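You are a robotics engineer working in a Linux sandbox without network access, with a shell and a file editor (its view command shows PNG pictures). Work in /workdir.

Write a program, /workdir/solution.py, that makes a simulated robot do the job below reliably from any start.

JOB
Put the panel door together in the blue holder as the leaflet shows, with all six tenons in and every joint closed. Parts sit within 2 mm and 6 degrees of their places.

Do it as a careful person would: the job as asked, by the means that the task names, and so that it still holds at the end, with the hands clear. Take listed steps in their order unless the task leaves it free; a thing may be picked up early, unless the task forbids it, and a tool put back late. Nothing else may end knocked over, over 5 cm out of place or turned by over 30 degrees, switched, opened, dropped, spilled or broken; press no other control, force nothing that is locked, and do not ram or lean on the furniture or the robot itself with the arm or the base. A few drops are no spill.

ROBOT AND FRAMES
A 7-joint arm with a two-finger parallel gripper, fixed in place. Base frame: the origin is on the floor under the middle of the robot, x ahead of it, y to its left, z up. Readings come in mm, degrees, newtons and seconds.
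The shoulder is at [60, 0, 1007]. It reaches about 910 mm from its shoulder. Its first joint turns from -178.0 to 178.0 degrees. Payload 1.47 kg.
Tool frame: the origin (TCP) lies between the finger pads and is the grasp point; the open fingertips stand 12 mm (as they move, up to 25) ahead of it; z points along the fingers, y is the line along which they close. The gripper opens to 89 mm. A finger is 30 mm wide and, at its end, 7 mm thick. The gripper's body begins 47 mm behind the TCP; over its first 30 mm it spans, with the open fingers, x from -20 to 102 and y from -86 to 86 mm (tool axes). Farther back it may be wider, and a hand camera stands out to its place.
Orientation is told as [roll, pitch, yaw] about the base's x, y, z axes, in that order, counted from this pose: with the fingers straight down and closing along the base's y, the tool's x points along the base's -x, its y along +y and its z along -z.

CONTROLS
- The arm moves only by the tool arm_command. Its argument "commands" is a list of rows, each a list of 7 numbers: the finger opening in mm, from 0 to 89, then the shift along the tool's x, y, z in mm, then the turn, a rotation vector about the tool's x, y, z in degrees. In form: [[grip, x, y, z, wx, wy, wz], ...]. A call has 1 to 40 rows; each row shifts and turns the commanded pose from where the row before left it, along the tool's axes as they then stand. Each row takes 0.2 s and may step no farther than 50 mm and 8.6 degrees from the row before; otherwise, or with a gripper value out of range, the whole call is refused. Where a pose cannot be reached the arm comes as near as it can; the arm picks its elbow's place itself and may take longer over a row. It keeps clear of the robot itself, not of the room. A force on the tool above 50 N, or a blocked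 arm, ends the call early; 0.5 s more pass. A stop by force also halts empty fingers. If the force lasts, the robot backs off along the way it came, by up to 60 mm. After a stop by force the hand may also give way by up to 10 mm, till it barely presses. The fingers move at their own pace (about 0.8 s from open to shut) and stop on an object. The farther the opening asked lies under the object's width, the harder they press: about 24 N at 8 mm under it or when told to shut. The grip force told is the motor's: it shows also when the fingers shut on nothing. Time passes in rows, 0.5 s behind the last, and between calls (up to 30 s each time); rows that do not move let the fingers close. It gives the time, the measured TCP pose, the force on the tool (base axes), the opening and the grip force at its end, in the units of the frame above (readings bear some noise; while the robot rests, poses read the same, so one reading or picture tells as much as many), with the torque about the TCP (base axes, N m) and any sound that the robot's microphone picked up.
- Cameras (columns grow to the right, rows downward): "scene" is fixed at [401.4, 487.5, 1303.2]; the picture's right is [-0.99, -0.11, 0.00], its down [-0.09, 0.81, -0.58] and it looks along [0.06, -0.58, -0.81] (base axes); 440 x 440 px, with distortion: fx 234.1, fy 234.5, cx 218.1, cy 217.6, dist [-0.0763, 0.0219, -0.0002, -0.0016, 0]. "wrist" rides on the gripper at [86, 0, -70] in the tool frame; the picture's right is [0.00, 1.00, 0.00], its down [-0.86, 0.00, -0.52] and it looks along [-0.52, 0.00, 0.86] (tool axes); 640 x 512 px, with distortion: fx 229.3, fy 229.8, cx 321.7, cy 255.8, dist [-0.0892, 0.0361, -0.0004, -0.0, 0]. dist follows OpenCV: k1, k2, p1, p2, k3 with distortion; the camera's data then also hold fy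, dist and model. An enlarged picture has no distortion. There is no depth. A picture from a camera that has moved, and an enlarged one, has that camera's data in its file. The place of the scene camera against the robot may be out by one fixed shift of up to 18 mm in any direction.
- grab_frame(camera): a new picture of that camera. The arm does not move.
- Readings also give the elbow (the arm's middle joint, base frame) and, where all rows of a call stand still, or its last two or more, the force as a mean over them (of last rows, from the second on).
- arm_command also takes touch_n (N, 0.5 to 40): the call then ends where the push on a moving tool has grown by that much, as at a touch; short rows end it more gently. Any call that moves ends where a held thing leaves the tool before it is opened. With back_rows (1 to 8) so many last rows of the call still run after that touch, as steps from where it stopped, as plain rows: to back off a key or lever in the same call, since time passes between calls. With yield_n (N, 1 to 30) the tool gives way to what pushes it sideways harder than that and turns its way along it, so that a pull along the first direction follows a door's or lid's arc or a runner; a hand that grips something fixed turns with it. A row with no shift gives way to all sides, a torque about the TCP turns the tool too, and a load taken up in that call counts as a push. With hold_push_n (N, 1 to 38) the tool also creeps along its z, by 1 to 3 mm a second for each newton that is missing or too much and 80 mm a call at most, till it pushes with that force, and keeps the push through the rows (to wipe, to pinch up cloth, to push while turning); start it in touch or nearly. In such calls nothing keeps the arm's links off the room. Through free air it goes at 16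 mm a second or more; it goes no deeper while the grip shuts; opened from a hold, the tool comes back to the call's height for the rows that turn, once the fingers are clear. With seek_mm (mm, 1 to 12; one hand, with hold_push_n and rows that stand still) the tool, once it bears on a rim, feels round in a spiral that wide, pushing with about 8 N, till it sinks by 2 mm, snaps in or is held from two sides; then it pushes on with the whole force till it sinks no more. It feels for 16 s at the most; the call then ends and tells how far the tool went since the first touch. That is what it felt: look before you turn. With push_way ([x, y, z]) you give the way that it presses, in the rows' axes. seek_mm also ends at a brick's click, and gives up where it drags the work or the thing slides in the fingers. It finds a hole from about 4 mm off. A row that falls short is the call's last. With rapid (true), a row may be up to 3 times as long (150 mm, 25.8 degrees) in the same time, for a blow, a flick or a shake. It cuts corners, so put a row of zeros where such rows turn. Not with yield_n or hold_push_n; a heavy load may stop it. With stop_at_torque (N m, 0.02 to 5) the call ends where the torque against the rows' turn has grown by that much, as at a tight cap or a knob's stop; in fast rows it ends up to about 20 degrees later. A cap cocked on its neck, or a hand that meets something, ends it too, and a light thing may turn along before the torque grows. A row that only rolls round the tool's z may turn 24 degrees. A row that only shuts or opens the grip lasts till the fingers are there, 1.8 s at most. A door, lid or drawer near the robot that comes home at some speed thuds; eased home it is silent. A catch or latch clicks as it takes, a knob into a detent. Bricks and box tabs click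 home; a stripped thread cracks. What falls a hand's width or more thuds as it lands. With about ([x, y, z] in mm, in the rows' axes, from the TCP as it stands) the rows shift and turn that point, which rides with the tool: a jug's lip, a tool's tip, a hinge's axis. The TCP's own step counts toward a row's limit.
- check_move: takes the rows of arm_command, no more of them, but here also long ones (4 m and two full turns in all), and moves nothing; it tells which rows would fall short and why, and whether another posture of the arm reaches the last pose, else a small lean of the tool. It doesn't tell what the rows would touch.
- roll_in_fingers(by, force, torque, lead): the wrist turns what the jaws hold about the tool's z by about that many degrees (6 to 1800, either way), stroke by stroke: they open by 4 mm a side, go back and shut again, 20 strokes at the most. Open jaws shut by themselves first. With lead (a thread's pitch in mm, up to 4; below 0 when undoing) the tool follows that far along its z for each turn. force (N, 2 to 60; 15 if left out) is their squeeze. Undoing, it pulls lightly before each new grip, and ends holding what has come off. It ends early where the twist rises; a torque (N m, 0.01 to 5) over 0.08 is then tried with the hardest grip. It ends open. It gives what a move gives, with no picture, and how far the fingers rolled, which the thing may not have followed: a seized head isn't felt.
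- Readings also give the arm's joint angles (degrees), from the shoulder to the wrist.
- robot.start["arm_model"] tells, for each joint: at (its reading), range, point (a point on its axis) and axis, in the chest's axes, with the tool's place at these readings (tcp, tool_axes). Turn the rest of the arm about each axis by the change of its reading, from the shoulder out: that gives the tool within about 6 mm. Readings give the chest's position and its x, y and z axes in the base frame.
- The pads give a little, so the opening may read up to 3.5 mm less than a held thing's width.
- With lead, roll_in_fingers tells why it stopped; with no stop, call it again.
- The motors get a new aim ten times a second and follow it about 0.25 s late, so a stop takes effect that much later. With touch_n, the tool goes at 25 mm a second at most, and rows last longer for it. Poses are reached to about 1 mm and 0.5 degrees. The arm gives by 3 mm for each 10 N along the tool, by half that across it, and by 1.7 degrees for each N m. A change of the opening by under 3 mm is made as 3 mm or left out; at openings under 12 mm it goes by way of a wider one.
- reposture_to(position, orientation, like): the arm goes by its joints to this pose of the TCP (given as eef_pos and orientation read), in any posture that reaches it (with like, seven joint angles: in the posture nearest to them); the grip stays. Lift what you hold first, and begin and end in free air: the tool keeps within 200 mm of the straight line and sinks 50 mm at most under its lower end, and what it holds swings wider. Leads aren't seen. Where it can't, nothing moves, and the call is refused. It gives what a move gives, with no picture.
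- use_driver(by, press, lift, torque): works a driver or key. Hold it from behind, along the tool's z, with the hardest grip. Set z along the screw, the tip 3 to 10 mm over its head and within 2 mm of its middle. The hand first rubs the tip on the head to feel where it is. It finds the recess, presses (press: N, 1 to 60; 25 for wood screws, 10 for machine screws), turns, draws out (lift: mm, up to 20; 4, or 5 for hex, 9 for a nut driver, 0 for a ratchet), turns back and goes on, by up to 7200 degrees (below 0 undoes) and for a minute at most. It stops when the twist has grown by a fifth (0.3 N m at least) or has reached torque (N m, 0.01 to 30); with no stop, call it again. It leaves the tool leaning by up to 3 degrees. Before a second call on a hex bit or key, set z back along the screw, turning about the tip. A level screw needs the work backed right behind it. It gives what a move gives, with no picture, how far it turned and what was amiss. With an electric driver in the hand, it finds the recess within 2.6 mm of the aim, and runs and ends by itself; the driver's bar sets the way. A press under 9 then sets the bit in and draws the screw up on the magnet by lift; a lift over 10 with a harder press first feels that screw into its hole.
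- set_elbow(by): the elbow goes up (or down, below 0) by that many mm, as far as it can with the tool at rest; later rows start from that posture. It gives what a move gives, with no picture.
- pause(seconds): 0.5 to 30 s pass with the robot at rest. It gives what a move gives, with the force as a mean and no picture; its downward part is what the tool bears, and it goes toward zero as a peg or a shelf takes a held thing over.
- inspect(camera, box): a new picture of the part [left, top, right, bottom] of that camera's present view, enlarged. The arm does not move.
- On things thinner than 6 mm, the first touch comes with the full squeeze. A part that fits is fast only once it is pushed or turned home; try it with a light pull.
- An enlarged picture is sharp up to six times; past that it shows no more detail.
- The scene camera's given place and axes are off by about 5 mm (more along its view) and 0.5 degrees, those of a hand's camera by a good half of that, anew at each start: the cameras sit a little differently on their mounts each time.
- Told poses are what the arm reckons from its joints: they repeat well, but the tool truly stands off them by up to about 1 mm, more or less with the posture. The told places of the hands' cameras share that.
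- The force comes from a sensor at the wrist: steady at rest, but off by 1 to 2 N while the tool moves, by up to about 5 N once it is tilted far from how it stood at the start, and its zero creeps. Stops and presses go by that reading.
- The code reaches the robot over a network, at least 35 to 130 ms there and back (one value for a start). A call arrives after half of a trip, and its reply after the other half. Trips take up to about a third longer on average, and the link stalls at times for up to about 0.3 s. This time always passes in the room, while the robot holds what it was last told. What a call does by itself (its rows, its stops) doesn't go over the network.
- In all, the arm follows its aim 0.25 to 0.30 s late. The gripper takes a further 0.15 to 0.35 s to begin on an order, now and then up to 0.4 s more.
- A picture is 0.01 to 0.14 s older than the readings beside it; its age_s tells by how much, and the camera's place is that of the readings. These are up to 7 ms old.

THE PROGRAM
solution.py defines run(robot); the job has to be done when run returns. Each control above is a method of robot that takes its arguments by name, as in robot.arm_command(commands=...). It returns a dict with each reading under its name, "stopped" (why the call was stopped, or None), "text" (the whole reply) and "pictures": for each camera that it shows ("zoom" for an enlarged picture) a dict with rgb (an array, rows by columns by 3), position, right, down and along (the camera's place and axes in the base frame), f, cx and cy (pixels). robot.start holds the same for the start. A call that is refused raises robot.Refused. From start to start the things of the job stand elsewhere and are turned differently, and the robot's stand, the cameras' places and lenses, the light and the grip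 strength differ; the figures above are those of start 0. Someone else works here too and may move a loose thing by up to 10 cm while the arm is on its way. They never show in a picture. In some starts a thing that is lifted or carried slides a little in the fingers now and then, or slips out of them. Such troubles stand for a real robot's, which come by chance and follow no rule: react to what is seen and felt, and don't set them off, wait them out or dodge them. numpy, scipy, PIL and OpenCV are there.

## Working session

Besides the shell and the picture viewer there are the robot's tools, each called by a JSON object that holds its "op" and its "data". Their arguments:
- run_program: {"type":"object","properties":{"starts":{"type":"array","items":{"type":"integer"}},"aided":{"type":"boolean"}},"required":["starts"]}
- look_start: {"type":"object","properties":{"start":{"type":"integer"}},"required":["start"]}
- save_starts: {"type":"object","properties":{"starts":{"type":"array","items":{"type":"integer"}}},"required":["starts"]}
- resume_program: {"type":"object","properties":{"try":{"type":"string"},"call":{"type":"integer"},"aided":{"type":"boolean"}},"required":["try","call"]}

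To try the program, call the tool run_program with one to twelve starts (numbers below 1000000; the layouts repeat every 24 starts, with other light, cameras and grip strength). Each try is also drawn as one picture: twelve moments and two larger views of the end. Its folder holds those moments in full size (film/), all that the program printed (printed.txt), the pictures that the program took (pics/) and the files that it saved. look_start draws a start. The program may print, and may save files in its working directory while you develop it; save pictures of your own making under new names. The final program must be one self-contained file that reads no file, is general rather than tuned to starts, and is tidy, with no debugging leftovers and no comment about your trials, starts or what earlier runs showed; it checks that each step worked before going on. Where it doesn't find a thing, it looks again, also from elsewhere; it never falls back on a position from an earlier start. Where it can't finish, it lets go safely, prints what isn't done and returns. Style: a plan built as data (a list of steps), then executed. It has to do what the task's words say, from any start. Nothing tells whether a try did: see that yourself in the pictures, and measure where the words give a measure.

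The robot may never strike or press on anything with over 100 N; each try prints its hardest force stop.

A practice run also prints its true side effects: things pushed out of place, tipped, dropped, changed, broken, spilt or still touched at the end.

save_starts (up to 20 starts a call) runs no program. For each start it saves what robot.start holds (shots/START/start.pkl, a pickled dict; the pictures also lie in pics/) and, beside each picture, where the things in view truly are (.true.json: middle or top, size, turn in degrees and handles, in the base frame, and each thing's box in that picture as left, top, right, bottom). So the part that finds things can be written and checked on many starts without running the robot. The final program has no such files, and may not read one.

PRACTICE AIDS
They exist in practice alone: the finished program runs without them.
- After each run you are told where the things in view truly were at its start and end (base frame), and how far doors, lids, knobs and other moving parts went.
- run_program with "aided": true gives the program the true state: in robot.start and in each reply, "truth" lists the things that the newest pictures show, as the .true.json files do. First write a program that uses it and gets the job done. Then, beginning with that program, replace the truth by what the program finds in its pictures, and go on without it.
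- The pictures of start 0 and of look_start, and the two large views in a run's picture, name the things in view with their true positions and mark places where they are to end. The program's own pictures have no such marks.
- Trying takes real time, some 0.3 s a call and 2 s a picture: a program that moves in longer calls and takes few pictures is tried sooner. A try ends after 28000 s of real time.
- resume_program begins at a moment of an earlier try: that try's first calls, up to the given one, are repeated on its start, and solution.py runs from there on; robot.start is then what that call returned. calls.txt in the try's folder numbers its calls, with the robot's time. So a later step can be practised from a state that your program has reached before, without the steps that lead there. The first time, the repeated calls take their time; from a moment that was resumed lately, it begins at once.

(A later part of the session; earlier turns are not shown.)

{"op": "run_program", "data": {"starts": [120,121,122,123,124,125,126,127,128,129,130,131], "aided": false}}

```text
start 120: the program ran to its end; ended at 905 s after 449 calls; force stops 0; side effects: none; picture: runs/030_start120/film.png
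truly, at the start (base frame, mm): door stile middle [605.0, 71.0, 769.0], turned 103.0 degrees; door stile middle [535.0, 80.0, 769.0], turned -90.0 degrees; end rail middle [783.0, 205.0, 811.0], turned -77.0 degrees; middle rail middle [733.0, 318.0, 811.0], turned -34.0 degrees; end rail middle [746.0, 457.0, 811.0], turned -11.0 degrees; loose tenon middle [520.0, 415.0, 767.0], turned -90.0 degrees; loose tenon middle [520.0, 365.0, 767.0], turned -90.0 degrees; loose tenon middle [520.0, 315.0, 767.0], turned -90.0 degrees; loose tenon middle [575.0, 415.0, 767.0], turned -90.0 degrees; loose tenon middle [575.0, 365.0, 767.0], turned -90.0 degrees; loose tenon middle [575.0, 315.0, 767.0], turned -90.0 degrees; door panel middle [582.0, -220.0, 818.0], turned -90.0 degrees; door panel middle [682.0, -220.0, 818.0], turned -90.0 degrees; door parts board middle [645.0, 80.0, 755.0], turned -90.0 degrees; door holder middle [705.0, 80.0, 763.0], turned -90.0 degrees
truly, at the end (base frame, mm): door stile middle [705.0, 80.0, 779.0], turned -90.0 degrees; door stile middle [705.0, 80.0, 944.0], turned -90.0 degrees; end rail middle [705.0, -69.0, 861.0], turned 92.0 degrees; middle rail middle [705.0, 80.0, 861.0], turned 90.0 degrees; end rail middle [705.0, 230.0, 861.0], turned -91.0 degrees; door panel middle [705.0, 156.0, 861.0], turned 90.0 degrees; door panel middle [705.0, 6.0, 861.0], turned 90.0 degrees; door holder middle [705.0, 80.0, 763.0], turned -90.0 degrees; door parts board middle [645.0, 80.0, 755.0], turned -90.0 degrees; door leaflet middle [934.0, 26.0, 873.0], turned -90.0 degrees
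Setback: the arm was stopped on its way (stopped in row 4: the held thing left the tool; the commanded pose is now the measured one).
Setback: the tenon slipped out of the fingers.
Setback: the tenon is not where it was.
The door is put together.

start 121: the program ran to its end; ended at 971 s after 477 calls; force stops 0; side effects: none; picture: runs/030_start121/film.png
truly, at the start (base frame, mm): door stile middle [610.0, 80.0, 769.0], turned -90.0 degrees; door stile middle [535.0, 80.0, 769.0], turned -90.0 degrees; end rail middle [644.0, 448.0, 811.0], turned -19.0 degrees; middle rail middle [750.0, 438.0, 811.0], turned -78.0 degrees; end rail middle [870.0, 351.0, 793.0], turned -5.0 degrees; loose tenon middle [520.0, 415.0, 767.0], turned -90.0 degrees; loose tenon middle [520.0, 365.0, 767.0], turned -90.0 degrees; loose tenon middle [520.0, 315.0, 767.0], turned -90.0 degrees; loose tenon middle [575.0, 415.0, 767.0], turned -90.0 degrees; loose tenon middle [575.0, 365.0, 767.0], turned -90.0 degrees; loose tenon middle [575.0, 315.0, 767.0], turned -90.0 degrees; door panel middle [582.0, -220.0, 818.0], turned -90.0 degrees; door panel middle [682.0, -220.0, 818.0], turned -90.0 degrees; door parts board middle [645.0, 80.0, 755.0], turned -90.0 degrees; door holder middle [705.0, 80.0, 763.0], turned -90.0 degrees
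truly, at the end (base frame, mm): door stile middle [705.0, 79.0, 779.0], turned -90.0 degrees; door stile middle [535.0, 80.0, 769.0], turned -90.0 degrees; end rail middle [706.0, 229.0, 861.0], turned -90.0 degrees; middle rail middle [706.0, 78.0, 861.0], turned -91.0 degrees; end rail middle [870.0, 351.0, 793.0], turned -5.0 degrees; loose tenon middle [520.0, 315.0, 767.0], turned -90.0 degrees; loose tenon middle [575.0, 415.0, 767.0], turned -90.0 degrees; loose tenon middle [575.0, 315.0, 767.0], turned -90.0 degrees; door panel middle [682.0, -220.0, 818.0], turned -90.0 degrees; door leaflet middle [969.0, 131.0, 873.0], turned -96.0 degrees; door holder middle [705.0, 80.0, 763.0], turned -90.0 degrees; door parts board middle [645.0, 80.0, 755.0], turned -90.0 degrees; cross screwdriver middle [850.0, 780.0, 895.0], turned -94.0 degrees
Setback: the end rail is not where it was.
Setback: the end rail is not where it was.
Setback: the end rail is not where it was.
Setback: the end rail is not where it was.
Setback: the end rail is not where it was.
Setback: the end rail is not where it was.
Setback: the end rail is not where it was.
Setback: the end rail is not where it was.
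Setback: the end rail is not where it was.
Not done: three rails onto the tenons, grooves inward.
Not done: two panels down the grooves.
Not done: three tenons into the rails.
Not done: upper stile onto the tenons.
Not done: closing the joints.

start 122: the program ran to its end; ended at 713 s after 361 calls; force stops 0; side effects: none; picture: runs/030_start122/film.png
truly, at the start (base frame, mm): door stile middle [440.0, -65.0, 769.0], turned -90.0 degrees; door stile middle [385.0, -20.0, 769.0], turned -90.0 degrees; end rail middle [638.0, 6.0, 811.0], turned 88.0 degrees; middle rail middle [645.0, 218.0, 811.0], turned 13.0 degrees; end rail middle [531.0, 336.0, 811.0], turned -112.0 degrees; loose tenon middle [370.0, 315.0, 767.0], turned -90.0 degrees; loose tenon middle [370.0, 265.0, 767.0], turned -90.0 degrees; loose tenon middle [370.0, 215.0, 767.0], turned -90.0 degrees; loose tenon middle [425.0, 315.0, 767.0], turned -90.0 degrees; loose tenon middle [425.0, 265.0, 767.0], turned -90.0 degrees; loose tenon middle [425.0, 215.0, 767.0], turned -90.0 degrees; door panel middle [432.0, -320.0, 818.0], turned -90.0 degrees; door panel middle [532.0, -320.0, 818.0], turned -90.0 degrees; door parts board middle [495.0, -20.0, 755.0], turned -90.0 degrees; door holder middle [555.0, -20.0, 763.0], turned -90.0 degrees; door leaflet middle [793.0, 71.0, 873.0], turned -90.0 degrees
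truly, at the end (base frame, mm): door stile middle [555.0, -20.0, 779.0], turned -90.0 degrees; door stile middle [556.0, -20.0, 944.0], turned -90.0 degrees; end rail middle [555.0, -170.0, 861.0], turned 90.0 degrees; middle rail middle [556.0, -21.0, 861.0], turned -90.0 degrees; end rail middle [556.0, 129.0, 861.0], turned -90.0 degrees; door panel middle [556.0, 54.0, 861.0], turned 90.0 degrees; door panel middle [556.0, -95.0, 861.0], turned -90.0 degrees; door holder middle [555.0, -20.0, 763.0], turned -90.0 degrees; door parts board middle [495.0, -20.0, 755.0], turned -90.0 degrees
The door is put together.

start 123: the program ran to its end; ended at 769 s after 393 calls; force stops 0; side effects: none; picture: runs/030_start123/film.png
truly, at the start (base frame, mm): door stile middle [510.0, 30.0, 769.0], turned -90.0 degrees; door stile middle [435.0, 30.0, 769.0], turned -90.0 degrees; end rail middle [561.0, 450.0, 802.0], turned 127.0 degrees; middle rail middle [724.0, 386.0, 802.0], turned -87.0 degrees; end rail middle [670.0, 417.0, 811.0], turned 75.0 degrees; loose tenon middle [420.0, 365.0, 767.0], turned -90.0 degrees; loose tenon middle [420.0, 315.0, 767.0], turned -90.0 degrees; loose tenon middle [420.0, 265.0, 767.0], turned -90.0 degrees; loose tenon middle [475.0, 365.0, 767.0], turned -90.0 degrees; loose tenon middle [475.0, 315.0, 767.0], turned -90.0 degrees; loose tenon middle [475.0, 265.0, 767.0], turned -90.0 degrees; door panel middle [482.0, -270.0, 818.0], turned -90.0 degrees; door panel middle [582.0, -270.0, 818.0], turned -90.0 degrees
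truly, at the end (base frame, mm): door stile middle [605.0, 30.0, 779.0], turned -90.0 degrees; door stile middle [606.0, 30.0, 944.0], turned -90.0 degrees; end rail middle [606.0, 180.0, 861.0], turned -90.0 degrees; middle rail middle [605.0, 30.0, 861.0], turned -90.0 degrees; end rail middle [605.0, -120.0, 861.0], turned 90.0 degrees; door panel middle [605.0, -44.0, 861.0], turned -90.0 degrees; door panel middle [606.0, 106.0, 861.0], turned 90.0 degrees; door holder middle [605.0, 30.0, 763.0], turned -90.0 degrees; door parts board middle [545.0, 30.0, 755.0], turned -90.0 degrees; door leaflet middle [838.0, -41.0, 873.0], turned -94.0 degrees
Setback: the end rail slipped out of the fingers.
The door is put together.

start 124: the program ran to its end; ended at 653 s after 360 calls; force stops 0; side effects: none; picture: runs/030_start124/film.png
truly, at the start (base frame, mm): door stile middle [467.0, 220.0, 769.0], turned -96.0 degrees; door stile middle [385.0, 180.0, 769.0], turned -90.0 degrees; end rail middle [338.0, 372.0, 811.0], turned 19.0 degrees; middle rail middle [639.0, 432.0, 811.0], turned -15.0 degrees; end rail middle [530.0, 401.0, 811.0], turned 65.0 degrees; loose tenon middle [370.0, 515.0, 767.0], turned -90.0 degrees; loose tenon middle [370.0, 465.0, 767.0], turned -90.0 degrees; loose tenon middle [370.0, 415.0, 767.0], turned -90.0 degrees; loose tenon middle [425.0, 515.0, 767.0], turned -90.0 degrees; loose tenon middle [425.0, 465.0, 767.0], turned -90.0 degrees; loose tenon middle [425.0, 415.0, 767.0], turned -90.0 degrees; door panel middle [432.0, -120.0, 818.0], turned -90.0 degrees; door panel middle [532.0, -120.0, 818.0], turned -90.0 degrees; door holder middle [555.0, 180.0, 763.0], turned -90.0 degrees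; door parts board middle [495.0, 180.0, 755.0], turned -90.0 degrees; blue t-shirt middle [562.0, -382.0, 758.0], its own corners (two of the hem, then the upper outer ends) [[412.0, -497.0, 742.0], [495.0, -371.0, 765.0], [445.0, -444.0, 746.0], [324.0, -417.0, 747.0]], the middle of its top edge [426.0, -255.0, 742.0], 25% lying open
truly, at the end (base frame, mm): door stile middle [555.0, 180.0, 779.0], turned -90.0 degrees; door stile middle [556.0, 180.0, 944.0], turned -90.0 degrees; end rail middle [556.0, 30.0, 861.0], turned 90.0 degrees; middle rail middle [555.0, 180.0, 861.0], turned 91.0 degrees; end rail middle [556.0, 330.0, 861.0], turned -90.0 degrees; door panel middle [556.0, 105.0, 861.0], turned 90.0 degrees; door panel middle [556.0, 256.0, 861.0], turned 90.0 degrees; door holder middle [555.0, 180.0, 763.0], turned -90.0 degrees; door parts board middle [495.0, 180.0, 755.0], turned -90.0 degrees
The door is put together.

start 125: the program ran to its end; ended at 825 s after 419 calls; force stops 0; side effects: none; picture: runs/030_start125/film.png
truly, at the start (base frame, mm): door stile middle [510.0, 80.0, 769.0], turned -90.0 degrees; door stile middle [435.0, 80.0, 769.0], turned -90.0 degrees; end rail middle [550.0, 325.0, 811.0], turned -175.0 degrees; middle rail middle [797.0, 430.0, 750.0], turned 104.0 degrees; end rail middle [699.0, 316.0, 811.0], turned -175.0 degrees; loose tenon middle [420.0, 415.0, 767.0], turned -90.0 degrees; loose tenon middle [420.0, 365.0, 767.0], turned -90.0 degrees; loose tenon middle [420.0, 315.0, 767.0], turned -90.0 degrees; loose tenon middle [475.0, 415.0, 767.0], turned -90.0 degrees; loose tenon middle [475.0, 365.0, 767.0], turned -90.0 degrees; loose tenon middle [475.0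, 315.0, 767.0], turned -90.0 degrees; door panel middle [482.0, -220.0, 818.0], turned -90.0 degrees; door panel middle [582.0, -220.0, 818.0], turned -90.0 degrees
truly, at the end (base frame, mm): door stile middle [605.0, 79.0, 779.0], turned -90.0 degrees; door stile middle [605.0, 80.0, 944.0], turned -90.0 degrees; end rail middle [605.0, -70.0, 861.0], turned 90.0 degrees; middle rail middle [605.0, 79.0, 861.0], turned -90.0 degrees; end rail middle [606.0, 230.0, 861.0], turned -89.0 degrees; door panel middle [605.0, 4.0, 861.0], turned 90.0 degrees; door panel middle [605.0, 155.0, 861.0], turned 90.0 degrees; door parts board middle [545.0, 80.0, 755.0], turned -90.0 degrees; door holder middle [605.0, 80.0, 763.0], turned -90.0 degrees
Setback: the end rail is not where it was.
The door is put together.

start 126: the program ran to its end; ended at 758 s after 386 calls; force stops 0; side effects: none; picture: runs/030_start126/film.png
truly, at the start (base frame, mm): door stile middle [560.0, 30.0, 769.0], turned -90.0 degrees; door stile middle [485.0, 30.0, 769.0], turned -90.0 degrees; end rail middle [482.0, 457.0, 802.0], turned -116.0 degrees; middle rail middle [756.0, 380.0, 811.0], turned 98.0 degrees; end rail middle [832.0, 313.0, 750.0], turned 90.0 degrees; loose tenon middle [470.0, 365.0, 767.0], turned -90.0 degrees; loose tenon middle [470.0, 315.0, 767.0], turned -90.0 degrees; loose tenon middle [470.0, 265.0, 767.0], turned -90.0 degrees; loose tenon middle [525.0, 365.0, 767.0], turned -90.0 degrees; loose tenon middle [525.0, 315.0, 767.0], turned -90.0 degrees; loose tenon middle [525.0, 265.0, 767.0], turned -90.0 degrees; door panel middle [532.0, -270.0, 818.0], turned -90.0 degrees; door panel middle [633.0, -270.0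, 818.0], turned -90.0 degrees; door parts board middle [595.0, 30.0, 755.0], turned -90.0 degrees; door holder middle [655.0, 30.0, 763.0], turned -90.0 degrees
truly, at the end (base frame, mm): door stile middle [656.0, 29.0, 779.0], turned -90.0 degrees; door stile middle [657.0, 29.0, 944.0], turned -90.0 degrees; end rail middle [656.0, 179.0, 861.0], turned -90.0 degrees; middle rail middle [656.0, 29.0, 861.0], turned 89.0 degrees; end rail middle [656.0, -120.0, 861.0], turned 90.0 degrees; door panel middle [656.0, -45.0, 861.0], turned -90.0 degrees; door panel middle [656.0, 104.0, 861.0], turned 90.0 degrees; door parts board middle [595.0, 30.0, 755.0], turned -90.0 degrees; door holder middle [655.0, 30.0, 763.0], turned -90.0 degrees
The door is put together.

start 127: the program ran to its end; ended at 841 s after 430 calls; force stops 0; side effects: none; picture: runs/030_start127/film.png
truly, at the start (base frame, mm): door stile middle [560.0, 80.0, 769.0], turned -90.0 degrees; door stile middle [485.0, 80.0, 769.0], turned -90.0 degrees; end rail middle [425.0, 498.0, 802.0], turned 64.0 degrees; middle rail middle [712.0, 298.0, 811.0], turned 10.0 degrees; end rail middle [850.0, 340.0, 750.0], turned 77.0 degrees; loose tenon middle [470.0, 415.0, 767.0], turned -90.0 degrees; loose tenon middle [470.0, 365.0, 767.0], turned -90.0 degrees; loose tenon middle [470.0, 315.0, 767.0], turned -90.0 degrees; loose tenon middle [525.0, 415.0, 767.0], turned -90.0 degrees; loose tenon middle [525.0, 365.0, 767.0], turned -90.0 degrees; loose tenon middle [525.0, 315.0, 767.0], turned -90.0 degrees; door panel middle [532.0, -220.0, 818.0], turned -90.0 degrees; door panel middle [632.0, -220.0, 818.0], turned -90.0 degrees; door parts board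 middle [595.0, 80.0, 755.0], turned -90.0 degrees; door holder middle [655.0, 80.0, 763.0], turned -90.0 degrees
truly, at the end (base frame, mm): door stile middle [656.0, 80.0, 779.0], turned -90.0 degrees; door stile middle [656.0, 80.0, 944.0], turned -90.0 degrees; end rail middle [656.0, 230.0, 861.0], turned -90.0 degrees; middle rail middle [656.0, 79.0, 861.0], turned 89.0 degrees; end rail middle [655.0, -70.0, 861.0], turned 89.0 degrees; door panel middle [656.0, 4.0, 861.0], turned 90.0 degrees; door panel middle [656.0, 154.0, 861.0], turned 90.0 degrees; door parts board middle [595.0, 80.0, 755.0], turned -90.0 degrees; door holder middle [655.0, 80.0, 763.0], turned -90.0 degrees
Setback: the tenon slipped out of the fingers.
The door is put together.

start 128: the program ran to its end; ended at 680 s after 362 calls; force stops 0; side effects: none; picture: runs/030_start128/film.png
truly, at the start (base frame, mm): door stile middle [610.0, 80.0, 769.0], turned -90.0 degrees; door stile middle [535.0, 80.0, 769.0], turned -90.0 degrees; end rail middle [787.0, 130.0, 811.0], turned -148.0 degrees; middle rail middle [752.0, 318.0, 811.0], turned 58.0 degrees; end rail middle [738.0, 437.0, 811.0], turned 13.0 degrees; loose tenon middle [520.0, 415.0, 767.0], turned -90.0 degrees; loose tenon middle [520.0, 365.0, 767.0], turned -90.0 degrees; loose tenon middle [520.0, 315.0, 767.0], turned -90.0 degrees; loose tenon middle [575.0, 415.0, 767.0], turned -90.0 degrees; loose tenon middle [575.0, 365.0, 767.0], turned -90.0 degrees; loose tenon middle [575.0, 315.0, 767.0], turned -90.0 degrees; door panel middle [582.0, -220.0, 818.0], turned -90.0 degrees; door panel middle [683.0, -220.0, 818.0], turned -90.0 degrees; door parts board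 middle [645.0, 80.0, 755.0], turned -90.0 degrees; door holder middle [705.0, 80.0, 763.0], turned -90.0 degrees
truly, at the end (base frame, mm): door stile middle [706.0, 80.0, 779.0], turned -90.0 degrees; door stile middle [706.0, 80.0, 944.0], turned -90.0 degrees; end rail middle [705.0, 230.0, 861.0], turned -90.0 degrees; middle rail middle [706.0, 80.0, 862.0], turned 90.0 degrees; end rail middle [706.0, -69.0, 861.0], turned 89.0 degrees; door panel middle [706.0, 155.0, 861.0], turned 90.0 degrees; door panel middle [706.0, 6.0, 861.0], turned 90.0 degrees; door parts board middle [645.0, 80.0, 755.0], turned -90.0 degrees; door holder middle [705.0, 80.0, 763.0], turned -90.0 degrees
The door is put together.

start 129: the program ran to its end; ended at 729 s after 367 calls; force stops 0; side effects: none; picture: runs/030_start129/film.png
truly, at the start (base frame, mm): door stile middle [560.0, -20.0, 769.0], turned -90.0 degrees; door stile middle [485.0, -20.0, 769.0], turned -90.0 degrees; end rail middle [590.0, 201.0, 811.0], turned -123.0 degrees; middle rail middle [687.0, 360.0, 811.0], turned 161.0 degrees; end rail middle [744.0, 333.0, 811.0], turned 78.0 degrees; loose tenon middle [470.0, 315.0, 767.0], turned -90.0 degrees; loose tenon middle [470.0, 265.0, 767.0], turned -90.0 degrees; loose tenon middle [470.0, 215.0, 767.0], turned -90.0 degrees; loose tenon middle [525.0, 315.0, 767.0], turned -90.0 degrees; loose tenon middle [525.0, 265.0, 767.0], turned -90.0 degrees; loose tenon middle [525.0, 215.0, 767.0], turned -90.0 degrees; door panel middle [532.0, -320.0, 818.0], turned -90.0 degrees; door panel middle [632.0, -320.0, 818.0], turned -90.0 degrees; door parts board middle [595.0, -20.0, 755.0], turned -90.0 degrees
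truly, at the end (base frame, mm): door stile middle [656.0, -20.0, 779.0], turned -90.0 degrees; door stile middle [656.0, -20.0, 944.0], turned -90.0 degrees; end rail middle [656.0, -170.0, 861.0], turned 90.0 degrees; middle rail middle [656.0, -20.0, 861.0], turned 90.0 degrees; end rail middle [656.0, 130.0, 861.0], turned -90.0 degrees; door panel middle [656.0, 56.0, 861.0], turned 90.0 degrees; door panel middle [656.0, -94.0, 861.0], turned -90.0 degrees; door holder middle [655.0, -20.0, 763.0], turned -90.0 degrees; door parts board middle [595.0, -20.0, 755.0], turned -90.0 degrees; door leaflet middle [903.0, -112.0, 873.0], turned -94.0 degrees
The door is put together.

start 130: the program ran to its end; ended at 786 s after 407 calls; force stops 0; side effects: none; picture: runs/030_start130/film.png
truly, at the start (base frame, mm): door stile middle [460.0, 130.0, 769.0], turned -90.0 degrees; door stile middle [385.0, 130.0, 769.0], turned -90.0 degrees; end rail middle [468.0, 357.0, 811.0], turned 112.0 degrees; middle rail middle [601.0, 368.0, 811.0], turned -136.0 degrees; end rail middle [630.0, 476.0, 811.0], turned 7.0 degrees; loose tenon middle [370.0, 465.0, 767.0], turned -90.0 degrees; loose tenon middle [370.0, 415.0, 767.0], turned -90.0 degrees; loose tenon middle [370.0, 365.0, 767.0], turned -90.0 degrees; loose tenon middle [425.0, 465.0, 767.0], turned -90.0 degrees; loose tenon middle [425.0, 415.0, 767.0], turned -90.0 degrees; loose tenon middle [425.0, 365.0, 767.0], turned -90.0 degrees; door panel middle [432.0, -170.0, 818.0], turned -90.0 degrees; door panel middle [532.0, -170.0, 818.0], turned -90.0 degrees; door holder middle [555.0, 130.0, 763.0], turned -90.0 degrees; door parts board middle [495.0, 130.0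, 755.0], turned -90.0 degrees; blue t-shirt middle [562.0, -432.0, 758.0], its own corners (two of the hem, then the upper outer ends) [[412.0, -547.0, 742.0], [495.0, -421.0, 765.0], [445.0, -494.0, 746.0], [324.0, -467.0, 747.0]], the middle of its top edge [426.0, -305.0, 742.0], 25% lying open
truly, at the end (base frame, mm): door stile middle [556.0, 131.0, 779.0], turned -90.0 degrees; door stile middle [556.0, 131.0, 944.0], turned -90.0 degrees; end rail middle [556.0, 281.0, 861.0], turned -90.0 degrees; middle rail middle [556.0, 130.0, 861.0], turned -90.0 degrees; end rail middle [556.0, -19.0, 861.0], turned 91.0 degrees; door panel middle [556.0, 56.0, 861.0], turned 90.0 degrees; door panel middle [556.0, 206.0, 861.0], turned 90.0 degrees; door parts board middle [495.0, 130.0, 755.0], turned -90.0 degrees; door holder middle [555.0, 130.0, 763.0], turned -90.0 degrees
Setback: the stile is not where it was.
The door is put together.

start 131: the program ran to its end; ended at 706 s after 366 calls; force stops 0; side effects: none; picture: runs/030_start131/film.png
truly, at the start (base frame, mm): door stile middle [560.0, 130.0, 769.0], turned -90.0 degrees; door stile middle [485.0, 130.0, 769.0], turned -90.0 degrees; end rail middle [445.0, 317.0, 811.0], turned 116.0 degrees; middle rail middle [646.0, 492.0, 811.0], turned -133.0 degrees; end rail middle [645.0, 354.0, 811.0], turned 53.0 degrees; loose tenon middle [470.0, 465.0, 767.0], turned -90.0 degrees; loose tenon middle [470.0, 415.0, 767.0], turned -90.0 degrees; loose tenon middle [470.0, 365.0, 767.0], turned -90.0 degrees; loose tenon middle [525.0, 465.0, 767.0], turned -90.0 degrees; loose tenon middle [525.0, 415.0, 767.0], turned -90.0 degrees; loose tenon middle [525.0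, 365.0, 767.0], turned -90.0 degrees; door panel middle [532.0, -170.0, 818.0], turned -90.0 degrees; door panel middle [632.0, -170.0, 818.0], turned -90.0 degrees; door parts board middle [595.0, 130.0, 755.0], turned -90.0 degrees; door holder middle [655.0, 130.0, 763.0], turned -90.0 degrees
truly, at the end (base frame, mm): door stile middle [655.0, 129.0, 779.0], turned -90.0 degrees; door stile middle [655.0, 129.0, 944.0], turned -90.0 degrees; end rail middle [656.0, 279.0, 861.0], turned -90.0 degrees; middle rail middle [655.0, 130.0, 861.0], turned -91.0 degrees; end rail middle [655.0, -21.0, 861.0], turned 90.0 degrees; door panel middle [655.0, 53.0, 861.0], turned 90.0 degrees; door panel middle [655.0, 205.0, 861.0], turned 90.0 degrees; door parts board middle [595.0, 130.0, 755.0], turned -90.0 degrees; door holder middle [655.0, 130.0, 763.0], turned -90.0 degrees
The door is put together.
```

```bash
cd /workdir; grep -v "fit measure_grip\|lower:\|settled" runs/030_start121/log.txt | awk '$1>=150' | cut -c1-230 | head -70; grep -n "not where it was" dev/p*.py
```

```text
156   321   enters True
160   326   fit release middle rail [160] [-0.5  -0.15  0.28 -0.03 -0.15 -0.39] sup 0.94/0.95 n 213
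160   326   released [ 0.15 -0.5   0.28]
160   326 PARK end rail@[870.6 353.1 793.5] yaw176 tilt126.4 -> [606.25   1.34 768.81] w20 lean 51/15 cost 2.6
165   335   fit refit end rail [162, 165] [ 0.27 -1.34  0.34  0.2   0.11  0.25] sup 0.49/0.38 n 807
165   335   fit examine end rail [162] [ 0.04 -0.11 -0.01  0.06 -0.01  0.04] sup 0.59/0.41 n 442
165   335   fit examine end rail [165] [-0.1   0.07  0.09 -0.01 -0.01  0.03] sup 0.42/0.35 n 365
165   335 SETBACK the end rail is not where it was
181   366   fit look_for end rail [179, 181] [ 1.33 -1.28 -4.7  -0.02  0.08 -0.07] sup 0.14/0.02 n 623
185   373   fit look_for end rail [183, 185] [ 0.76  0.62  0.85  0.21 -0.18 -0.17] sup 0.17/0.02 n 725
185   373   fit refit end rail [173, 175, 177] [-0.    0.01 -0.    0.    0.02  0.05] sup 0.98/0.94 n 542
187   381   fit slot_votes end rail [187] [ 1.53  0.15 -1.09 -0.32  1.57 -0.58] sup 0.97/0.94 n 141
187   381   votes (0, 0)
187   381   votes (98, np.int64(3))
189   383   fit slot_votes end rail [189] [ 0.69  1.2   0.15  0.03 -0.17 -0.04] sup 0.98/0.99 n 355
189   383   votes (0, 0)
189   383   votes (93, np.int64(1))
191   387   fit slot_votes end rail [191] [ 1.83 -2.1   1.57 -0.   -0.02 -0.6 ] sup 0.99/1.00 n 336
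191   387   votes (0, 0)
191   387   votes (87, np.int64(56))
193   390   fit slot_votes end rail [193] [ 1.37  0.13  0.73 -0.38 -0.6  -0.25] sup 0.99/1.00 n 350
193   390   votes (0, 0)
193   390   votes (87, np.int64(11))
195   394   fit slot_votes end rail [195] [0. 0. 0. 0. 0. 0.] sup 0.00/0.00 n 0
195   394   votes (0, 0)
195   394   votes (0, 0)
197   399   fit slot_votes end rail [197] [ 1.19  1.57 -0.33  0.   -0.55 -0.33] sup 1.00/1.00 n 372
197   399   votes (0, 0)
197   399   votes (90, np.int64(2))
197   399 STOCK [706.04  81.61 758.81] True ['panel@[ 682.9 -219.1  818.4] yaw-90 tilt2.4', 'panel@[ 583.2 -219.3  818.6] yaw-90 tilt2.2', 'stile@[535.9  81.3 768.8] yaw90 tilt180.0', 'end rail@[644.3 449.5 811.3] yaw-18 tilt0.0',
197   399 FIT end rail@[644.3 449.5 811.3] yaw-18 tilt0.0 -> [-150.     0.   102.5] w40 lean 15/15 cost 1.7 [ 0.   -0.04 25.11]
199   405   fit measure_mouth assembly [199] [ 1.74 -0.82 -0.03  0.2  -0.07  0.05] sup 0.92/0.92 n 330
204   412   fit refit end rail [201, 204] [-0.01 -1.53  0.05  0.15 -0.09 -0.46] sup 0.91/0.95 n 599
204   412   fit refit end rail [201, 204] [-0.05 -0.1   0.09  0.04 -0.01 -0.05] sup 0.91/0.93 n 599
204   412   fit examine end rail [201] [-0.01 -0.14 -0.22 -0.11 -0.09  0.05] sup 0.92/0.88 n 276
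204   412   fit examine end rail [204] [ 0.08  0.01 -0.08  0.1  -0.03  0.  ] sup 0.93/0.94 n 298
207   419   closed gap 40.0 F [-0.3  0.2  0.5]
208   421   picked gap 40.0 F [-0.1  0.3  0. ] q [ 24.  52.  21.  61.  -9.  57. -33.]
215   433   enters True
219   438   fit release end rail [219] [ 0.21  0.97 -0.34 -0.06  0.19  0.25] sup 0.91/0.95 n 269
219   438   released [ 0.97 -0.2  -0.34]
219   438 PARK end rail@[870.4 352.9 793.5] yaw175 tilt126.4 -> [606.25   1.34 768.81] w20 lean 51/15 cost 3.6
224   446   fit refit end rail [221, 224] [-0.11 -1.1   0.41  0.14 -0.08 -0.79] sup 0.42/0.34 n 731
224   446   fit examine end rail [221] [ 0.09 -0.02  0.03 -0.02  0.02 -0.05] sup 0.42/0.34 n 366
224   446   fit examine end rail [224] [-0.06  0.02 -0.08  0.03 -0.01  0.05] sup 0.41/0.35 n 365
224   446 SETBACK the end rail is not where it was
240   477   fit look_for end rail [238, 240] [ 0.21  0.87  1.25  0.05  0.24 -0.16] sup 0.17/0.03 n 725
240   477   fit refit end rail [232, 234, 236] [-0.01  0.01 -0.01  0.02  0.04  0.03] sup 0.98/0.99 n 549
242   486   fit slot_votes end rail [242] [ 0.8   0.3  -1.56 -0.23  2.86 -0.54] sup 1.00/1.00 n 138
242   486   votes (0, 0)
242   486   votes (97, np.int64(5))
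244   488   fit slot_votes end rail [244] [ 1.    1.23  0.22 -0.02 -0.24  0.16] sup 0.95/1.00 n 355
244   488   votes (0, 0)
244   488   votes (93, np.int64(0))
246   492   fit slot_votes end rail [246] [ 1.66 -2.07  1.77 -0.05  0.04 -0.52] sup 0.99/0.99 n 336
246   492   votes (0, 0)
246   492   votes (87, np.int64(54))
248   495   fit slot_votes end rail [248] [ 1.29 -0.13  0.71 -0.33 -0.48 -0.26] sup 0.99/0.99 n 351
248   495   votes (0, 0)
248   495   votes (87, np.int64(9))
250   499   fit slot_votes end rail [250] [ 0.  0.  0.  0. -0.  0.] sup 0.00/0.00 n 0
250   499   votes (0, 0)
250   499   votes (0, 0)
252   504   fit slot_votes end rail [252] [ 0.96  1.31 -0.33 -0.03 -0.4  -0.28] sup 1.00/1.00 n 373
252   504   votes (0, 0)
252   504   votes (90, np.int64(4))
252   504 STOCK [706.04  81.61 758.81] True ['panel@[ 682.9 -219.1  818.4] yaw-90 tilt2.4', 'panel@[ 583.2 -219.3  818.6] yaw-90 tilt2.2', 'stile@[535.9  81.3 768.8] yaw90 tilt180.0', 'end rail@[870.6 353.  793.4] yaw175 tilt126.2
252   504 PARK end rail@[870.6 353.  793.4] yaw175 tilt126.2 -> [606.25   1.34 768.81] w20 lean 51/15 cost 3.6
257   515   fit refit end rail [254, 257] [-0.05 -1.5   0.42  0.12  0.02 -0.47] sup 0.44/0.36 n 742
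257   515   fit examine end rail [254] [ 0.03  0.    0.   -0.01  0.    0.13] sup 0.45/0.36 n 372
dev/p7_look.py:374:            raise Setback(f"the {shape.name} is not where it was")
```

```bash
cd /workdir/dev; cat -n p7_look.py | sed -n 1,403p
```

```text
     1	# ---------------------------------------------------------------- looking
     2	
     3	KIT = {STILE: 2, MIDDLE_RAIL: 1, END_RAIL: 2, PANEL: 2, TENON: 6}
     4	RAILS = (END_RAIL, MIDDLE_RAIL)
     5	# Places over the table for wide views: x and y in the holder's frame, and the tool's outward lean.
     6	STATIONS = [(300, -170, 15), (140, -100, 22), (-40, -110, 28), (-230, -70, 35), (-400, -130, 30), (-260, -250, 15)]
     7	MORE_STATIONS = [(-330, 20, 20), (-130, 60, 10), (90, 60, 10), (330, 30, 20), (170, -270, 0), (-60, -270, 0)]
     8	STATION_HEIGHT = 300.0
     9	# The empty hand passes over the tallest loose part, since that may have been moved.
    10	TRAVEL_HEIGHT = 160.0
    11	
    12	
    13	class Camera:
    14	    """The wrist camera, with what has been learnt about its mount and its colours."""
    15	
    16	    def __init__(self, arm):
    17	        self.arm, self.mount, self.board_tint = arm, np.eye(4), (-0.05, -0.1)
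    18	        self.first = self.view(arm.robot.start["pictures"]["wrist"])
    19	
    20	    def view(self, picture):
    21	        return View(picture, self.arm.tool, self.arm.gap + 1, self)
    22	
    23	    def wide(self):
    24	        return self.view(self.arm.robot.grab_frame(camera="wrist")["pictures"]["wrist"])
    25	
    26	    def zoom(self, points):
    27	        """An enlarged view of as many of the points as the camera has before it."""
    28	        size = np.array(self.first.rgb.shape[1::-1])
    29	        pixels = np.clip(self.first.project(carry(self.first.tool @ inverse(self.arm.tool), points)), 0, size)
    30	        half = size / 2 * np.clip(((np.ptp(pixels, axis=0) + 16) / size).max(), 1 / 6, 1)
    31	        middle = np.clip((pixels.min(0) + pixels.max(0)) / 2, half, size - half)
    32	        box = np.r_[middle - half, middle + half].round().astype(int).tolist()
    33	        return self.view(self.arm.robot.inspect(camera="wrist", box=box)["pictures"]["zoom"])
    34	
    35	    def calibrate(self, holder, views):
    36	        """Finds the mount from the fixtures and the open fingers; returns the holder's pose, or None."""
    37	        fit = fit_edges(FIXTURES, holder, views, (3, 3, 5, 0.2, 0.1, 0.4, 3, 3, 5, 0.3, 0.3, 0.3))
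    38	        self.mount = fit.mount @ self.mount
    39	        fingers = self.zoom(carry(self.arm.tool, FINGERS.edges.reshape(-1, 3)))
    40	        fingers.hand = Boxes()
    41	        for spread in (2.5, 0.5):
    42	            pads = fit_edges(FINGERS, fingers.tool, [fingers], [spread] * 3 + [0.01] * 3)
    43	            held = 0.01 if pads.support > 0.85 else spread
    44	            if pads.support > 0.85:
    45	                self.mount = inverse(pads.pose) @ fingers.tool @ self.mount
    46	            fit = fit_edges(FIXTURES, levelled(fit.pose), views,
    47	                            [spread] * 3 + [0.1, 0.05, 0.3] + [held] * 3 + [0.3] * 3)
    48	            self.mount = fit.mount @ self.mount
    49	        if fit.support < 0.6:
    50	            self.mount = np.eye(4)
    51	            return None
    52	        bare = carry(fit.pose, [(x, y, BOARD_TOP) for x in range(-200, 200, 10) for y in (-60, 60, 85)])
    53	        self.board_tint = np.median(np.concatenate(
    54	            [tints(sample(view.smoothed, view.project(bare)))[view.sees(bare, Boxes())] for view in views]), axis=0)
    55	        return levelled(fit.pose)
    56	
    57	
    58	def levelled(pose, limit=1.5):
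    59	    """The pose with one axis set truly upright, if it nearly is."""
    60	    axis = pose[:3, np.argmax(np.abs(pose[2, :3]))]
    61	    axis = axis * np.sign(axis[2])
    62	    tilt = angle_between(axis, Z)
    63	    turn = spin(unit(np.cross(axis, Z)) * tilt * (tilt < limit))
    64	    return frame((turn @ pose)[:3, :3], pose[:3, 3])
    65	
    66	
    67	def leeway(shape, length, lengthwise=1):
    68	    """The spread of a pose that moves the shape's corners by about that length, or more along its long sides."""
    69	    return np.r_[length * np.where(shape.half > 50, lengthwise, 1),
    70	                 np.degrees(0.7 * length / np.sqrt((shape.half ** 2).sum() - shape.half ** 2))]
    71	
    72	
    73	def around(point, size):
    74	    return point + CORNERS * size
    75	
    76	
    77	@dataclass(eq=False)
    78	class Part:
    79	    shape: Shape
    80	    pose: np.ndarray
    81	    seat: object = None
    82	
    83	    @property
    84	    def hull(self):
    85	        return self.shape.hull.at(self.pose)
    86	
    87	
    88	class Workplace:
    89	    """What is known about the things on the table, and the ways to learn it."""
    90	
    91	    def __init__(self, arm):
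    92	        self.arm, self.camera, self.planner = arm, Camera(arm), Planner(arm.kinematics)
    93	        self.holder = self.leaflet = None
    94	        self.parts = []
    95	        self.load = Boxes()
    96	
    97	    def things(self, *without):
    98	        things = [(shape, self.holder) for shape in (HOLDER, RACKS, BOARD)]
    99	        if self.leaflet is not None:
   100	            things.append((LEAFLET, self.leaflet))
   101	        return things + [(part.shape, part.pose) for part in self.parts if part not in without]
   102	
   103	    def screens(self, *without):
   104	        return sum((shape.solid.at(pose) for shape, pose in self.things(*without)), Boxes())
   105	
   106	    def obstacles(self, *without):
   107	        solids = [(shape.hull if shape in KIT else shape.solid).at(pose) for shape, pose in self.things(*without)]
   108	        return sum(solids, FURNITURE.at(self.holder))
   109	
   110	    def route_to(self, pose):
   111	        carried = hand_boxes(self.arm.gap) + self.load
   112	        if self.arm.opening > self.arm.gap + 3 or not len(self.load.poses):
   113	            carried = carried + finger_boxes(self.arm.opening)
   114	        far = np.linalg.norm((pose - self.arm.aim)[:2, 3]) > 100 and not len(self.load.poses)
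   115	        return self.planner.route(self.arm.aim, pose, carried, self.obstacles(),
   116	                                  self.holder[2, 3] + TRAVEL_HEIGHT * far)
   117	
   118	    def travel(self, pose):
   119	        """Goes to a pose by a free way; by way of a place high over the table if the arm is in a corner."""
   120	        for again in (False, True):
   121	            if again or self.arm.is_wound_up():
   122	                self.rise()
   123	            path = self.route_to(pose)
   124	            if path and self.arm.follow(path + [pose]):
   125	                self.arm.resync()
   126	                return self.arm.keep_elbow_up()
   127	            if path and self.arm.stopped:
   128	                raise Setback(f"the arm was stopped on its way ({self.arm.stopped})")
   129	        raise Setback("there is no free way for the hand")
   130	
   131	    def outlook(self, place, lean):
   132	        """The tool over a place, leaning away from the robot, with its camera on the far side."""
   133	        bearing = self.arm.kinematics.bearing(place)
   134	        return self.planner.within_reach(tool_pose(place, bearing + 180, carry(spin(Z * bearing), -Y * lean)[:2]))
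   135	
   136	    def stations(self, places=STATIONS):
   137	        poses = [self.outlook(carry(self.holder, (x, y, STATION_HEIGHT)), lean) for x, y, lean in places]
   138	        return [pose for pose in poses if self.planner.room(pose, hand_boxes(WIDE_OPEN), self.obstacles()) > 12]
   139	
   140	    def wide_views(self, places=STATIONS):
   141	        self.arm.opening = WIDE_OPEN
   142	        stations, views = self.stations(places), []
   143	        if stations and distance(self.arm.aim, stations[-1])[0] < distance(self.arm.aim, stations[0])[0]:
   144	            stations.reverse()
   145	        for station in stations:
   146	            self.travel(station)
   147	            views.append(self.camera.wide())
   148	        return views
   149	
   150	    def close_views(self, points):
   151	        """Enlarged views of the points, from the two nearest stations that have them in sight."""
   152	        def remoteness(station):
   153	            local = carry(self.camera.first.tool @ inverse(station), points)
   154	            eye = carry(station, CAMERA_PLACE)
   155	            hidden = ~self.camera.first.sees(local, Boxes()) | self.screens().hide(points, eye)
   156	            return np.linalg.norm(points.mean(0) - eye) + 500 * hidden.mean()
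   157	
   158	        views = []
   159	        for station in sorted(self.stations(STATIONS + MORE_STATIONS), key=remoteness)[:2]:
   160	            self.travel(station)
   161	            views.append(self.camera.zoom(points))
   162	        return views
   163	
   164	    def look_at(self, point, tool, size, height=110):
   165	        """An enlarged view round a point, as near as is safe, with the tool turned as given or else upright."""
   166	        for way, extra in itertools.product((tool, tool_pose(point, yaw_of(tool))), range(0, 240, 20)):
   167	            pose = self.planner.within_reach(shift(point - carry(way, (0.4 * extra, 0, height + extra))) @ way)
   168	            if self.planner.room(pose, hand_boxes(self.arm.opening), self.obstacles()) > 15:
   169	                self.travel(pose)
   170	                return self.camera.zoom(around(point, size))
   171	        raise Setback("there is no room for a close look")
   172	
   173	    def rise(self, radius=415, bearing=8):
   174	        """Lifts the hand over everything, then takes it by the joints to a place over the table."""
   175	        place = self.arm.kinematics.shoulder + carry(spin(Z * bearing), (radius, 0, 85))
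   176	        if self.holder is not None:
   177	            swing = np.linalg.norm(self.load.corners(), axis=1).max(initial=0)
   178	            place[2] = max(place[2], self.obstacles().corners()[:, 2].max() + swing + 85)
   179	        top = self.planner.within_reach(raised(self.arm.aim, max(0, place[2] - self.arm.aim[2, 3])))
   180	        self.arm.move(top, touch_n=15)
   181	        if self.arm.stopped or self.arm.tool[2, 3] < place[2] - 40:
   182	            raise Setback("the hand cannot be lifted")
   183	        self.arm.reposture(self.outlook(place, 15))
   184	
   185	    def find_fixtures(self):
   186	        """Finds the holder and calibrates the camera on it; returns the wide views taken for that."""
   187	        for radius, bearing in itertools.product((415, 330, 520), (8, 35, -20, 65, -50)):
   188	            self.rise(radius, bearing)
   189	            self.holder = find_holder(self.camera.wide())
   190	            if self.holder is not None:
   191	                views = self.wide_views()
   192	                self.holder = self.camera.calibrate(self.holder, views)
   193	                if self.holder is not None:
   194	                    return views
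   195	        raise Setback("the holder was not found")
   196	
   197	    def missing(self, *shapes):
   198	        return sum(KIT[shape] for shape in shapes) - sum(part.shape in shapes for part in self.parts)
   199	
   200	    def is_gone(self, part, views):
   201	        """Whether the views show the part's place without its colour and without its edges."""
   202	        fill = Evidence(views, part.shape, self.things(part)).fill(part.shape, part.pose)
   203	        if fill is None or part.shape is TENON:
   204	            return (fill or 0) < -0.4
   205	        # A fitted part that is partly hidden, or pushed askew by another, still shows its edges.
   206	        return fill < 0.1 and not (part.seat and any(
   207	            fit_edges(part.shape, part.pose, views, leeway(part.shape, play), self.screens(part)).support > least
   208	            for play, least in ((1, 0.5), (4, 0.58))))
   209	
   210	    def forget_moved(self, parts, views):
   211	        """Forgets those of the parts that the views show to be gone; tells whether there were any."""
   212	        gone = [part for part in parts if self.is_gone(part, views)]
   213	        self.parts = [part for part in self.parts if part not in gone]
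   214	        return bool(gone)
   215	
   216	    def check_places(self):
   217	        """Raises a setback if a part in sight has left its place."""
   218	        wide = [self.camera.wide()]
   219	        for part in self.parts:
   220	            if self.is_gone(part, wide) and self.is_gone(part, [self.camera.zoom(part.hull.corners())]):
   221	                self.parts.remove(part)
   222	                raise Setback(f"the {part.shape.name} has been moved")
   223	
   224	    def take_stock(self, likely):
   225	        """Brings the list of parts up to date. Places where a shape is likely to be are looked at first."""
   226	        views = self.find_fixtures() if self.holder is None else self.wide_views()
   227	        self.leaflet = next((pose for pose in (find_leaflet(views, self.holder), self.leaflet)
   228	                             if pose is not None), None)
   229	        # A fitted tenon may be hidden by a part that has fallen onto it, so it is judged last.
   230	        tenons = [part for part in self.parts if part.seat and part.shape is TENON]
   231	        self.forget_moved([part for part in self.parts if part not in tenons], views)
   232	        for shape, poses in [(TENON, TENON_SOCKETS), (PANEL, PANEL_SLOTS), *likely]:
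   233	            self.look_for(shape, [self.holder @ pose for pose in poses])
   234	        self.search_table(views, only_sure=True)
   235	        if self.missing(*KIT):
   236	            self.search_table(views + self.wide_views(MORE_STATIONS), only_sure=False)
   237	        self.forget_moved(tenons, views)
   238	
   239	    def look_for(self, shape, poses):
   240	        """Adds the parts that close views show at these poses."""
   241	        def vacant(pose):
   242	            return self.missing(shape) and all(distance(part.pose, pose)[0] > 12 for part in self.parts)
   243	
   244	        poses = list(filter(vacant, poses))
   245	        views = poses and self.close_views(carry(shift(Z * 3), shape.hull.at(*poses).corners()))
   246	        # A panel may lean either way in its slot.
   247	        tilts = [shift(Z * -55) @ spin(X * tilt) @ shift(Z * 55) for tilt in ((0, 4, -4) if shape is PANEL else (0,))]
   248	        for pose in poses:
   249	            fit = max((fit_edges(shape, pose @ tilt, views, leeway(shape, 1.2, 4), self.screens()) for tilt in tilts),
   250	                      key=lambda fit: fit.merit)
   251	            if fit.sure and fit.support > 0.68 and fit.points > 40 and vacant(fit.pose):
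   252	                self.parts.append(Part(shape, levelled(fit.pose)))
   253	
   254	    def search_table(self, views, only_sure):
   255	        """Adds the missing parts that the wide views show anywhere on the table."""
   256	        found = []
   257	        for shapes in ((STILE,), RAILS, (PANEL,), (TENON,)):
   258	            while self.missing(*shapes) and (part := self.find(shapes[0], views, only_sure)):
   259	                found.append(part)
   260	                self.parts.append(part)
   261	        for part in found:
   262	            if part.shape is STILE:
   263	                self.tell_mortises(part)
   264	        second_grooves = {part: self.tell_grooves(part) for part in found if part.shape is END_RAIL}
   265	        if second_grooves and self.missing(MIDDLE_RAIL):
   266	            likeliest = max(second_grooves, key=second_grooves.get)
   267	            if second_grooves[likeliest] > 0.6 or self.missing(END_RAIL) < 0:
   268	                likeliest.shape = MIDDLE_RAIL
   269	
   270	    def find(self, shape, views, only_sure):
   271	        """A part of that shape that is not known yet, or None. Pale ones are confirmed from near by."""
   272	        step = max(3.0, 0.7 * shape.half.min())
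   273	        top = TABLE_TOP + step + min(130, 2 * shape.half.max() + 25)
   274	        points = carry(self.holder, np.mgrid[-460:520:step, -280:330:step, TABLE_TOP + 2:top:step].reshape(3, -1).T)
   275	        evidence, doubtful = Evidence(views, shape, self.things()), []
   276	        for blob in evidence.blobs(points, step, 8 * shape.half.prod())[:8]:
   277	            fit, best_views = self.search(shape, evidence, blob), views
   278	            if fit and fit.support > 0.5 and shape.colour == "pale":
   279	                middle, size = fit.pose[:3, 3], shape.half.max() + 10
   280	                best_views = self.close_views(around(middle, size))
   281	                close = Evidence(best_views, shape, self.things())
   282	                seeds = close.hull(points[np.linalg.norm(points - middle, axis=1) < size])
   283	                fit = self.search(shape, close, seeds, fit.pose)
   284	            if fit and fit.support > 0.6:
   285	                part = Part(shape, fit.pose)
   286	                fit = self.refit(part, best_views, shape.plain)
   287	                if fit.sure:
   288	                    return part
   289	                doubtful.append((fit.merit, part))
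   290	        return None if only_sure or not doubtful else max(doubtful, key=lambda pair: pair[0])[1]
   291	
   292	    def search(self, shape, evidence, seeds, *guesses):
   293	        """The best fit of the shape to its colour about these points or at the guessed poses, or None."""
   294	        fits = [fit_edges(shape.plain, pose, evidence.views, leeway(shape, 2, 3), evidence.solid)
   295	                for pose in [*guesses, *evidence.search(shape, seeds, self.holder[2, 3] + TABLE_TOP)]]
   296	        table = OVER_THE_TABLE.grown(30).at(self.holder)
   297	        fits = [fit for fit in fits if table.contain(fit.pose[None, :3, 3])[0]
   298	                and (evidence.fill(shape, fit.pose) or 0) > (0.1 if shape is TENON else 0.45)]
   299	        return max(fits, key=lambda fit: fit.support * evidence.cover(shape, fit.pose[None])[0][0], default=None)
   300	
   301	    def slot_votes(self, part, slots, turn):
   302	        """Takes one close view of a part's slotted face after another.
   303	
   304	        After each it yields, for the part's pose and for that pose turned, how many points
   305	        of the slots have been in sight, and what share of them showed.
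   306	        """
   307	        def slant(station):
   308	            return -abs(unit(carry(station, CAMERA_PLACE) - part.pose[:3, 3]) @ part.pose[:3, 2])
   309	
   310	        shape, screens, votes = part.shape, self.screens(part), np.zeros((2, 2))
   311	        for station in sorted(self.stations(), key=slant):
   312	            self.travel(station)
   313	            views = [self.camera.zoom(carry(part.pose, CORNERS * np.minimum(shape.half, 65)))]
   314	            pose = fit_edges(shape.plain, part.pose, views, leeway(shape, 1.5), screens).pose
   315	            votes += [edge_votes(shape, slots, side, views, screens) for side in (pose, pose @ turn)]
   316	            yield votes[:, 0], votes[:, 1] / np.maximum(votes[:, 0], 1)
   317	
   318	    def tell_mortises(self, stile):
   319	        """Turns a stile's pose so that its mortises are where the views show them."""
   320	        lead, turn = 0, spin(X * 180)
   321	        for seen, shares in self.slot_votes(stile, STILE_SLOTS, turn):
   322	            lead = (seen * (shares - 0.5)) @ (1, -1)
   323	            if abs(lead) > 20 + 0.15 * seen.sum():
   324	                break
   325	        if lead < 0:
   326	            stile.pose = stile.pose @ turn
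   327	
   328	    def tell_grooves(self, rail):
   329	        """Turns a rail's pose so that it has a groove where an end rail has; returns how clearly a second shows."""
   330	        shares, turn = np.zeros(2), spin(Z * 180)
   331	        for count, (seen, shares) in enumerate(self.slot_votes(rail, RAIL_GROOVE, turn)):
   332	            if count and seen.min() >= 10 and np.abs(shares - 0.45).min() > 0.2 and shares.max() > 0.45:
   333	                break
   334	        if shares[1] > shares[0]:
   335	            rail.pose = rail.pose @ turn
   336	        return shares.min()
   337	
   338	    def refit(self, part, views, shape):
   339	        """Fits a loose part anew. One that rests on a known top is level, and its height is known."""
   340	        def bottom(pose):
   341	            return shape.hull.at(pose).corners()[:, 2].min() - self.holder[2, 3]
   342	
   343	        screens = self.screens(part)
   344	        spread = leeway(shape, 1.2, 4)
   345	        free = fit_edges(shape, part.pose, views, spread, screens)
   346	        part.pose, pose = free.pose, levelled(free.pose, 4)
   347	        upright = np.abs(pose[2, :3]) > 0.9999
   348	        x, y, _ = carry(inverse(self.holder), pose[:3, 3])
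   349	        floor = min((level for level in LEVELS if level <= BOARD_TOP or FIXTURES.solid.contain([(x, y, level - 1)])[0]),
   350	                    key=lambda level: abs(level - bottom(pose)))
   351	        if upright.any() and abs(floor - bottom(pose)) < 4.4:
   352	            spread = np.r_[np.where(upright, 0.25, 0.8), np.where(upright, spread[3:], 0.05)]
   353	            if shape is PANEL:
   354	                spread[3] = 1.5
   355	            resting = fit_edges(shape, raised(pose, floor - bottom(pose)), views, spread, screens)
   356	            if resting.support > free.support - 0.1:
   357	                part.pose = raised(resting.pose, max(0, floor - bottom(resting.pose)))
   358	        return free
   359	
   360	    def examine(self, part, tool, contact):
   361	        """Measures a part closely, ending with the hand before it. Tool and contact are in the part's frame."""
   362	        shape, tool = part.shape, part.pose @ tool
   363	        long = shape is STILE and abs(part.pose[2, 0]) < 0.5
   364	        spots = carry(part.pose, [X * 150, X * -150] if long else [contact])
   365	        size = min(shape.half.max() + 6, 45)
   366	        views = [self.look_at(spot, tool, size, 90) for spot in self.nearest_first(spots)]
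   367	        self.check_places()
   368	        self.travel(backed(tool))
   369	        views.append(self.camera.zoom(around(carry(part.pose, contact), size)))
   370	        whole = self.refit(part, views, shape)
   371	        fits = [fit_edges(shape, part.pose, [view], leeway(shape, 0.4), self.screens(part)) for view in views]
   372	        if whole.weakest < 0.3 or fits[-1].points < 20 or any(fit.support < 0.65 for fit in fits if fit.points >= 20):
   373	            self.parts.remove(part)
   374	            raise Setback(f"the {shape.name} is not where it was")
   375	
   376	    def measure_mouth(self, mouth, tool, height):
   377	        """Looks at one place where a part is to enter; returns how it stands off the drawing, or None."""
   378	        hosts = [part for part in self.parts if part.seat and part.hull.grown(10).contain([mouth])[0]]
   379	        host = assembly([(part.shape, part.seat.pose) for part in hosts] or [(HOLDER, np.eye(4))])
   380	        view = self.look_at(mouth, tool, (28, 28, 10), height)
   381	        fit = fit_edges(host, self.holder, [view], (1.4, 1.2, 0.25, 0.15, 0.2, 0.5),
   382	                        self.screens(*hosts).grown(-0.3), frame(self.holder[:3, :3], mouth))
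   383	        if fit.support > 0.55 and fit.weakest > 0.3:
   384	            return fit.pose @ inverse(self.holder)
   385	        self.check_places()
   386	        return None
   387	
   388	    def measure_seat(self, seat, tool):
   389	        """Looks at what is to take a part; returns how it stands off the drawing."""
   390	        mouths = np.array(self.nearest_first(carry(self.holder, seat.mouths)))
   391	        # Seen from as far as the held part's end will be, errors of the camera's mount cancel out.
   392	        height = np.linalg.norm(raised(tool, seat.depth + 14)[:3, 3] - mouths.mean(0))
   393	        offsets = [offset for mouth in mouths if (offset := self.measure_mouth(mouth, tool, height)) is not None]
   394	        if len(offsets) < 2:
   395	            return next(iter(offsets), np.eye(4))
   396	        seen = np.array([carry(offset, mouth) for offset, mouth in zip(offsets, mouths)])
   397	        yaw = heading(seen[1] - seen[0]) - heading(mouths[1] - mouths[0])
   398	        return shift(seen.mean(0)) @ spin(Z * yaw) @ shift(-mouths.mean(0))
   399	
   400	    def nearest_first(self, points):
   401	        return sorted(points, key=lambda point: np.linalg.norm(point - self.arm.aim[:3, 3]))
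   402	
   403	
```

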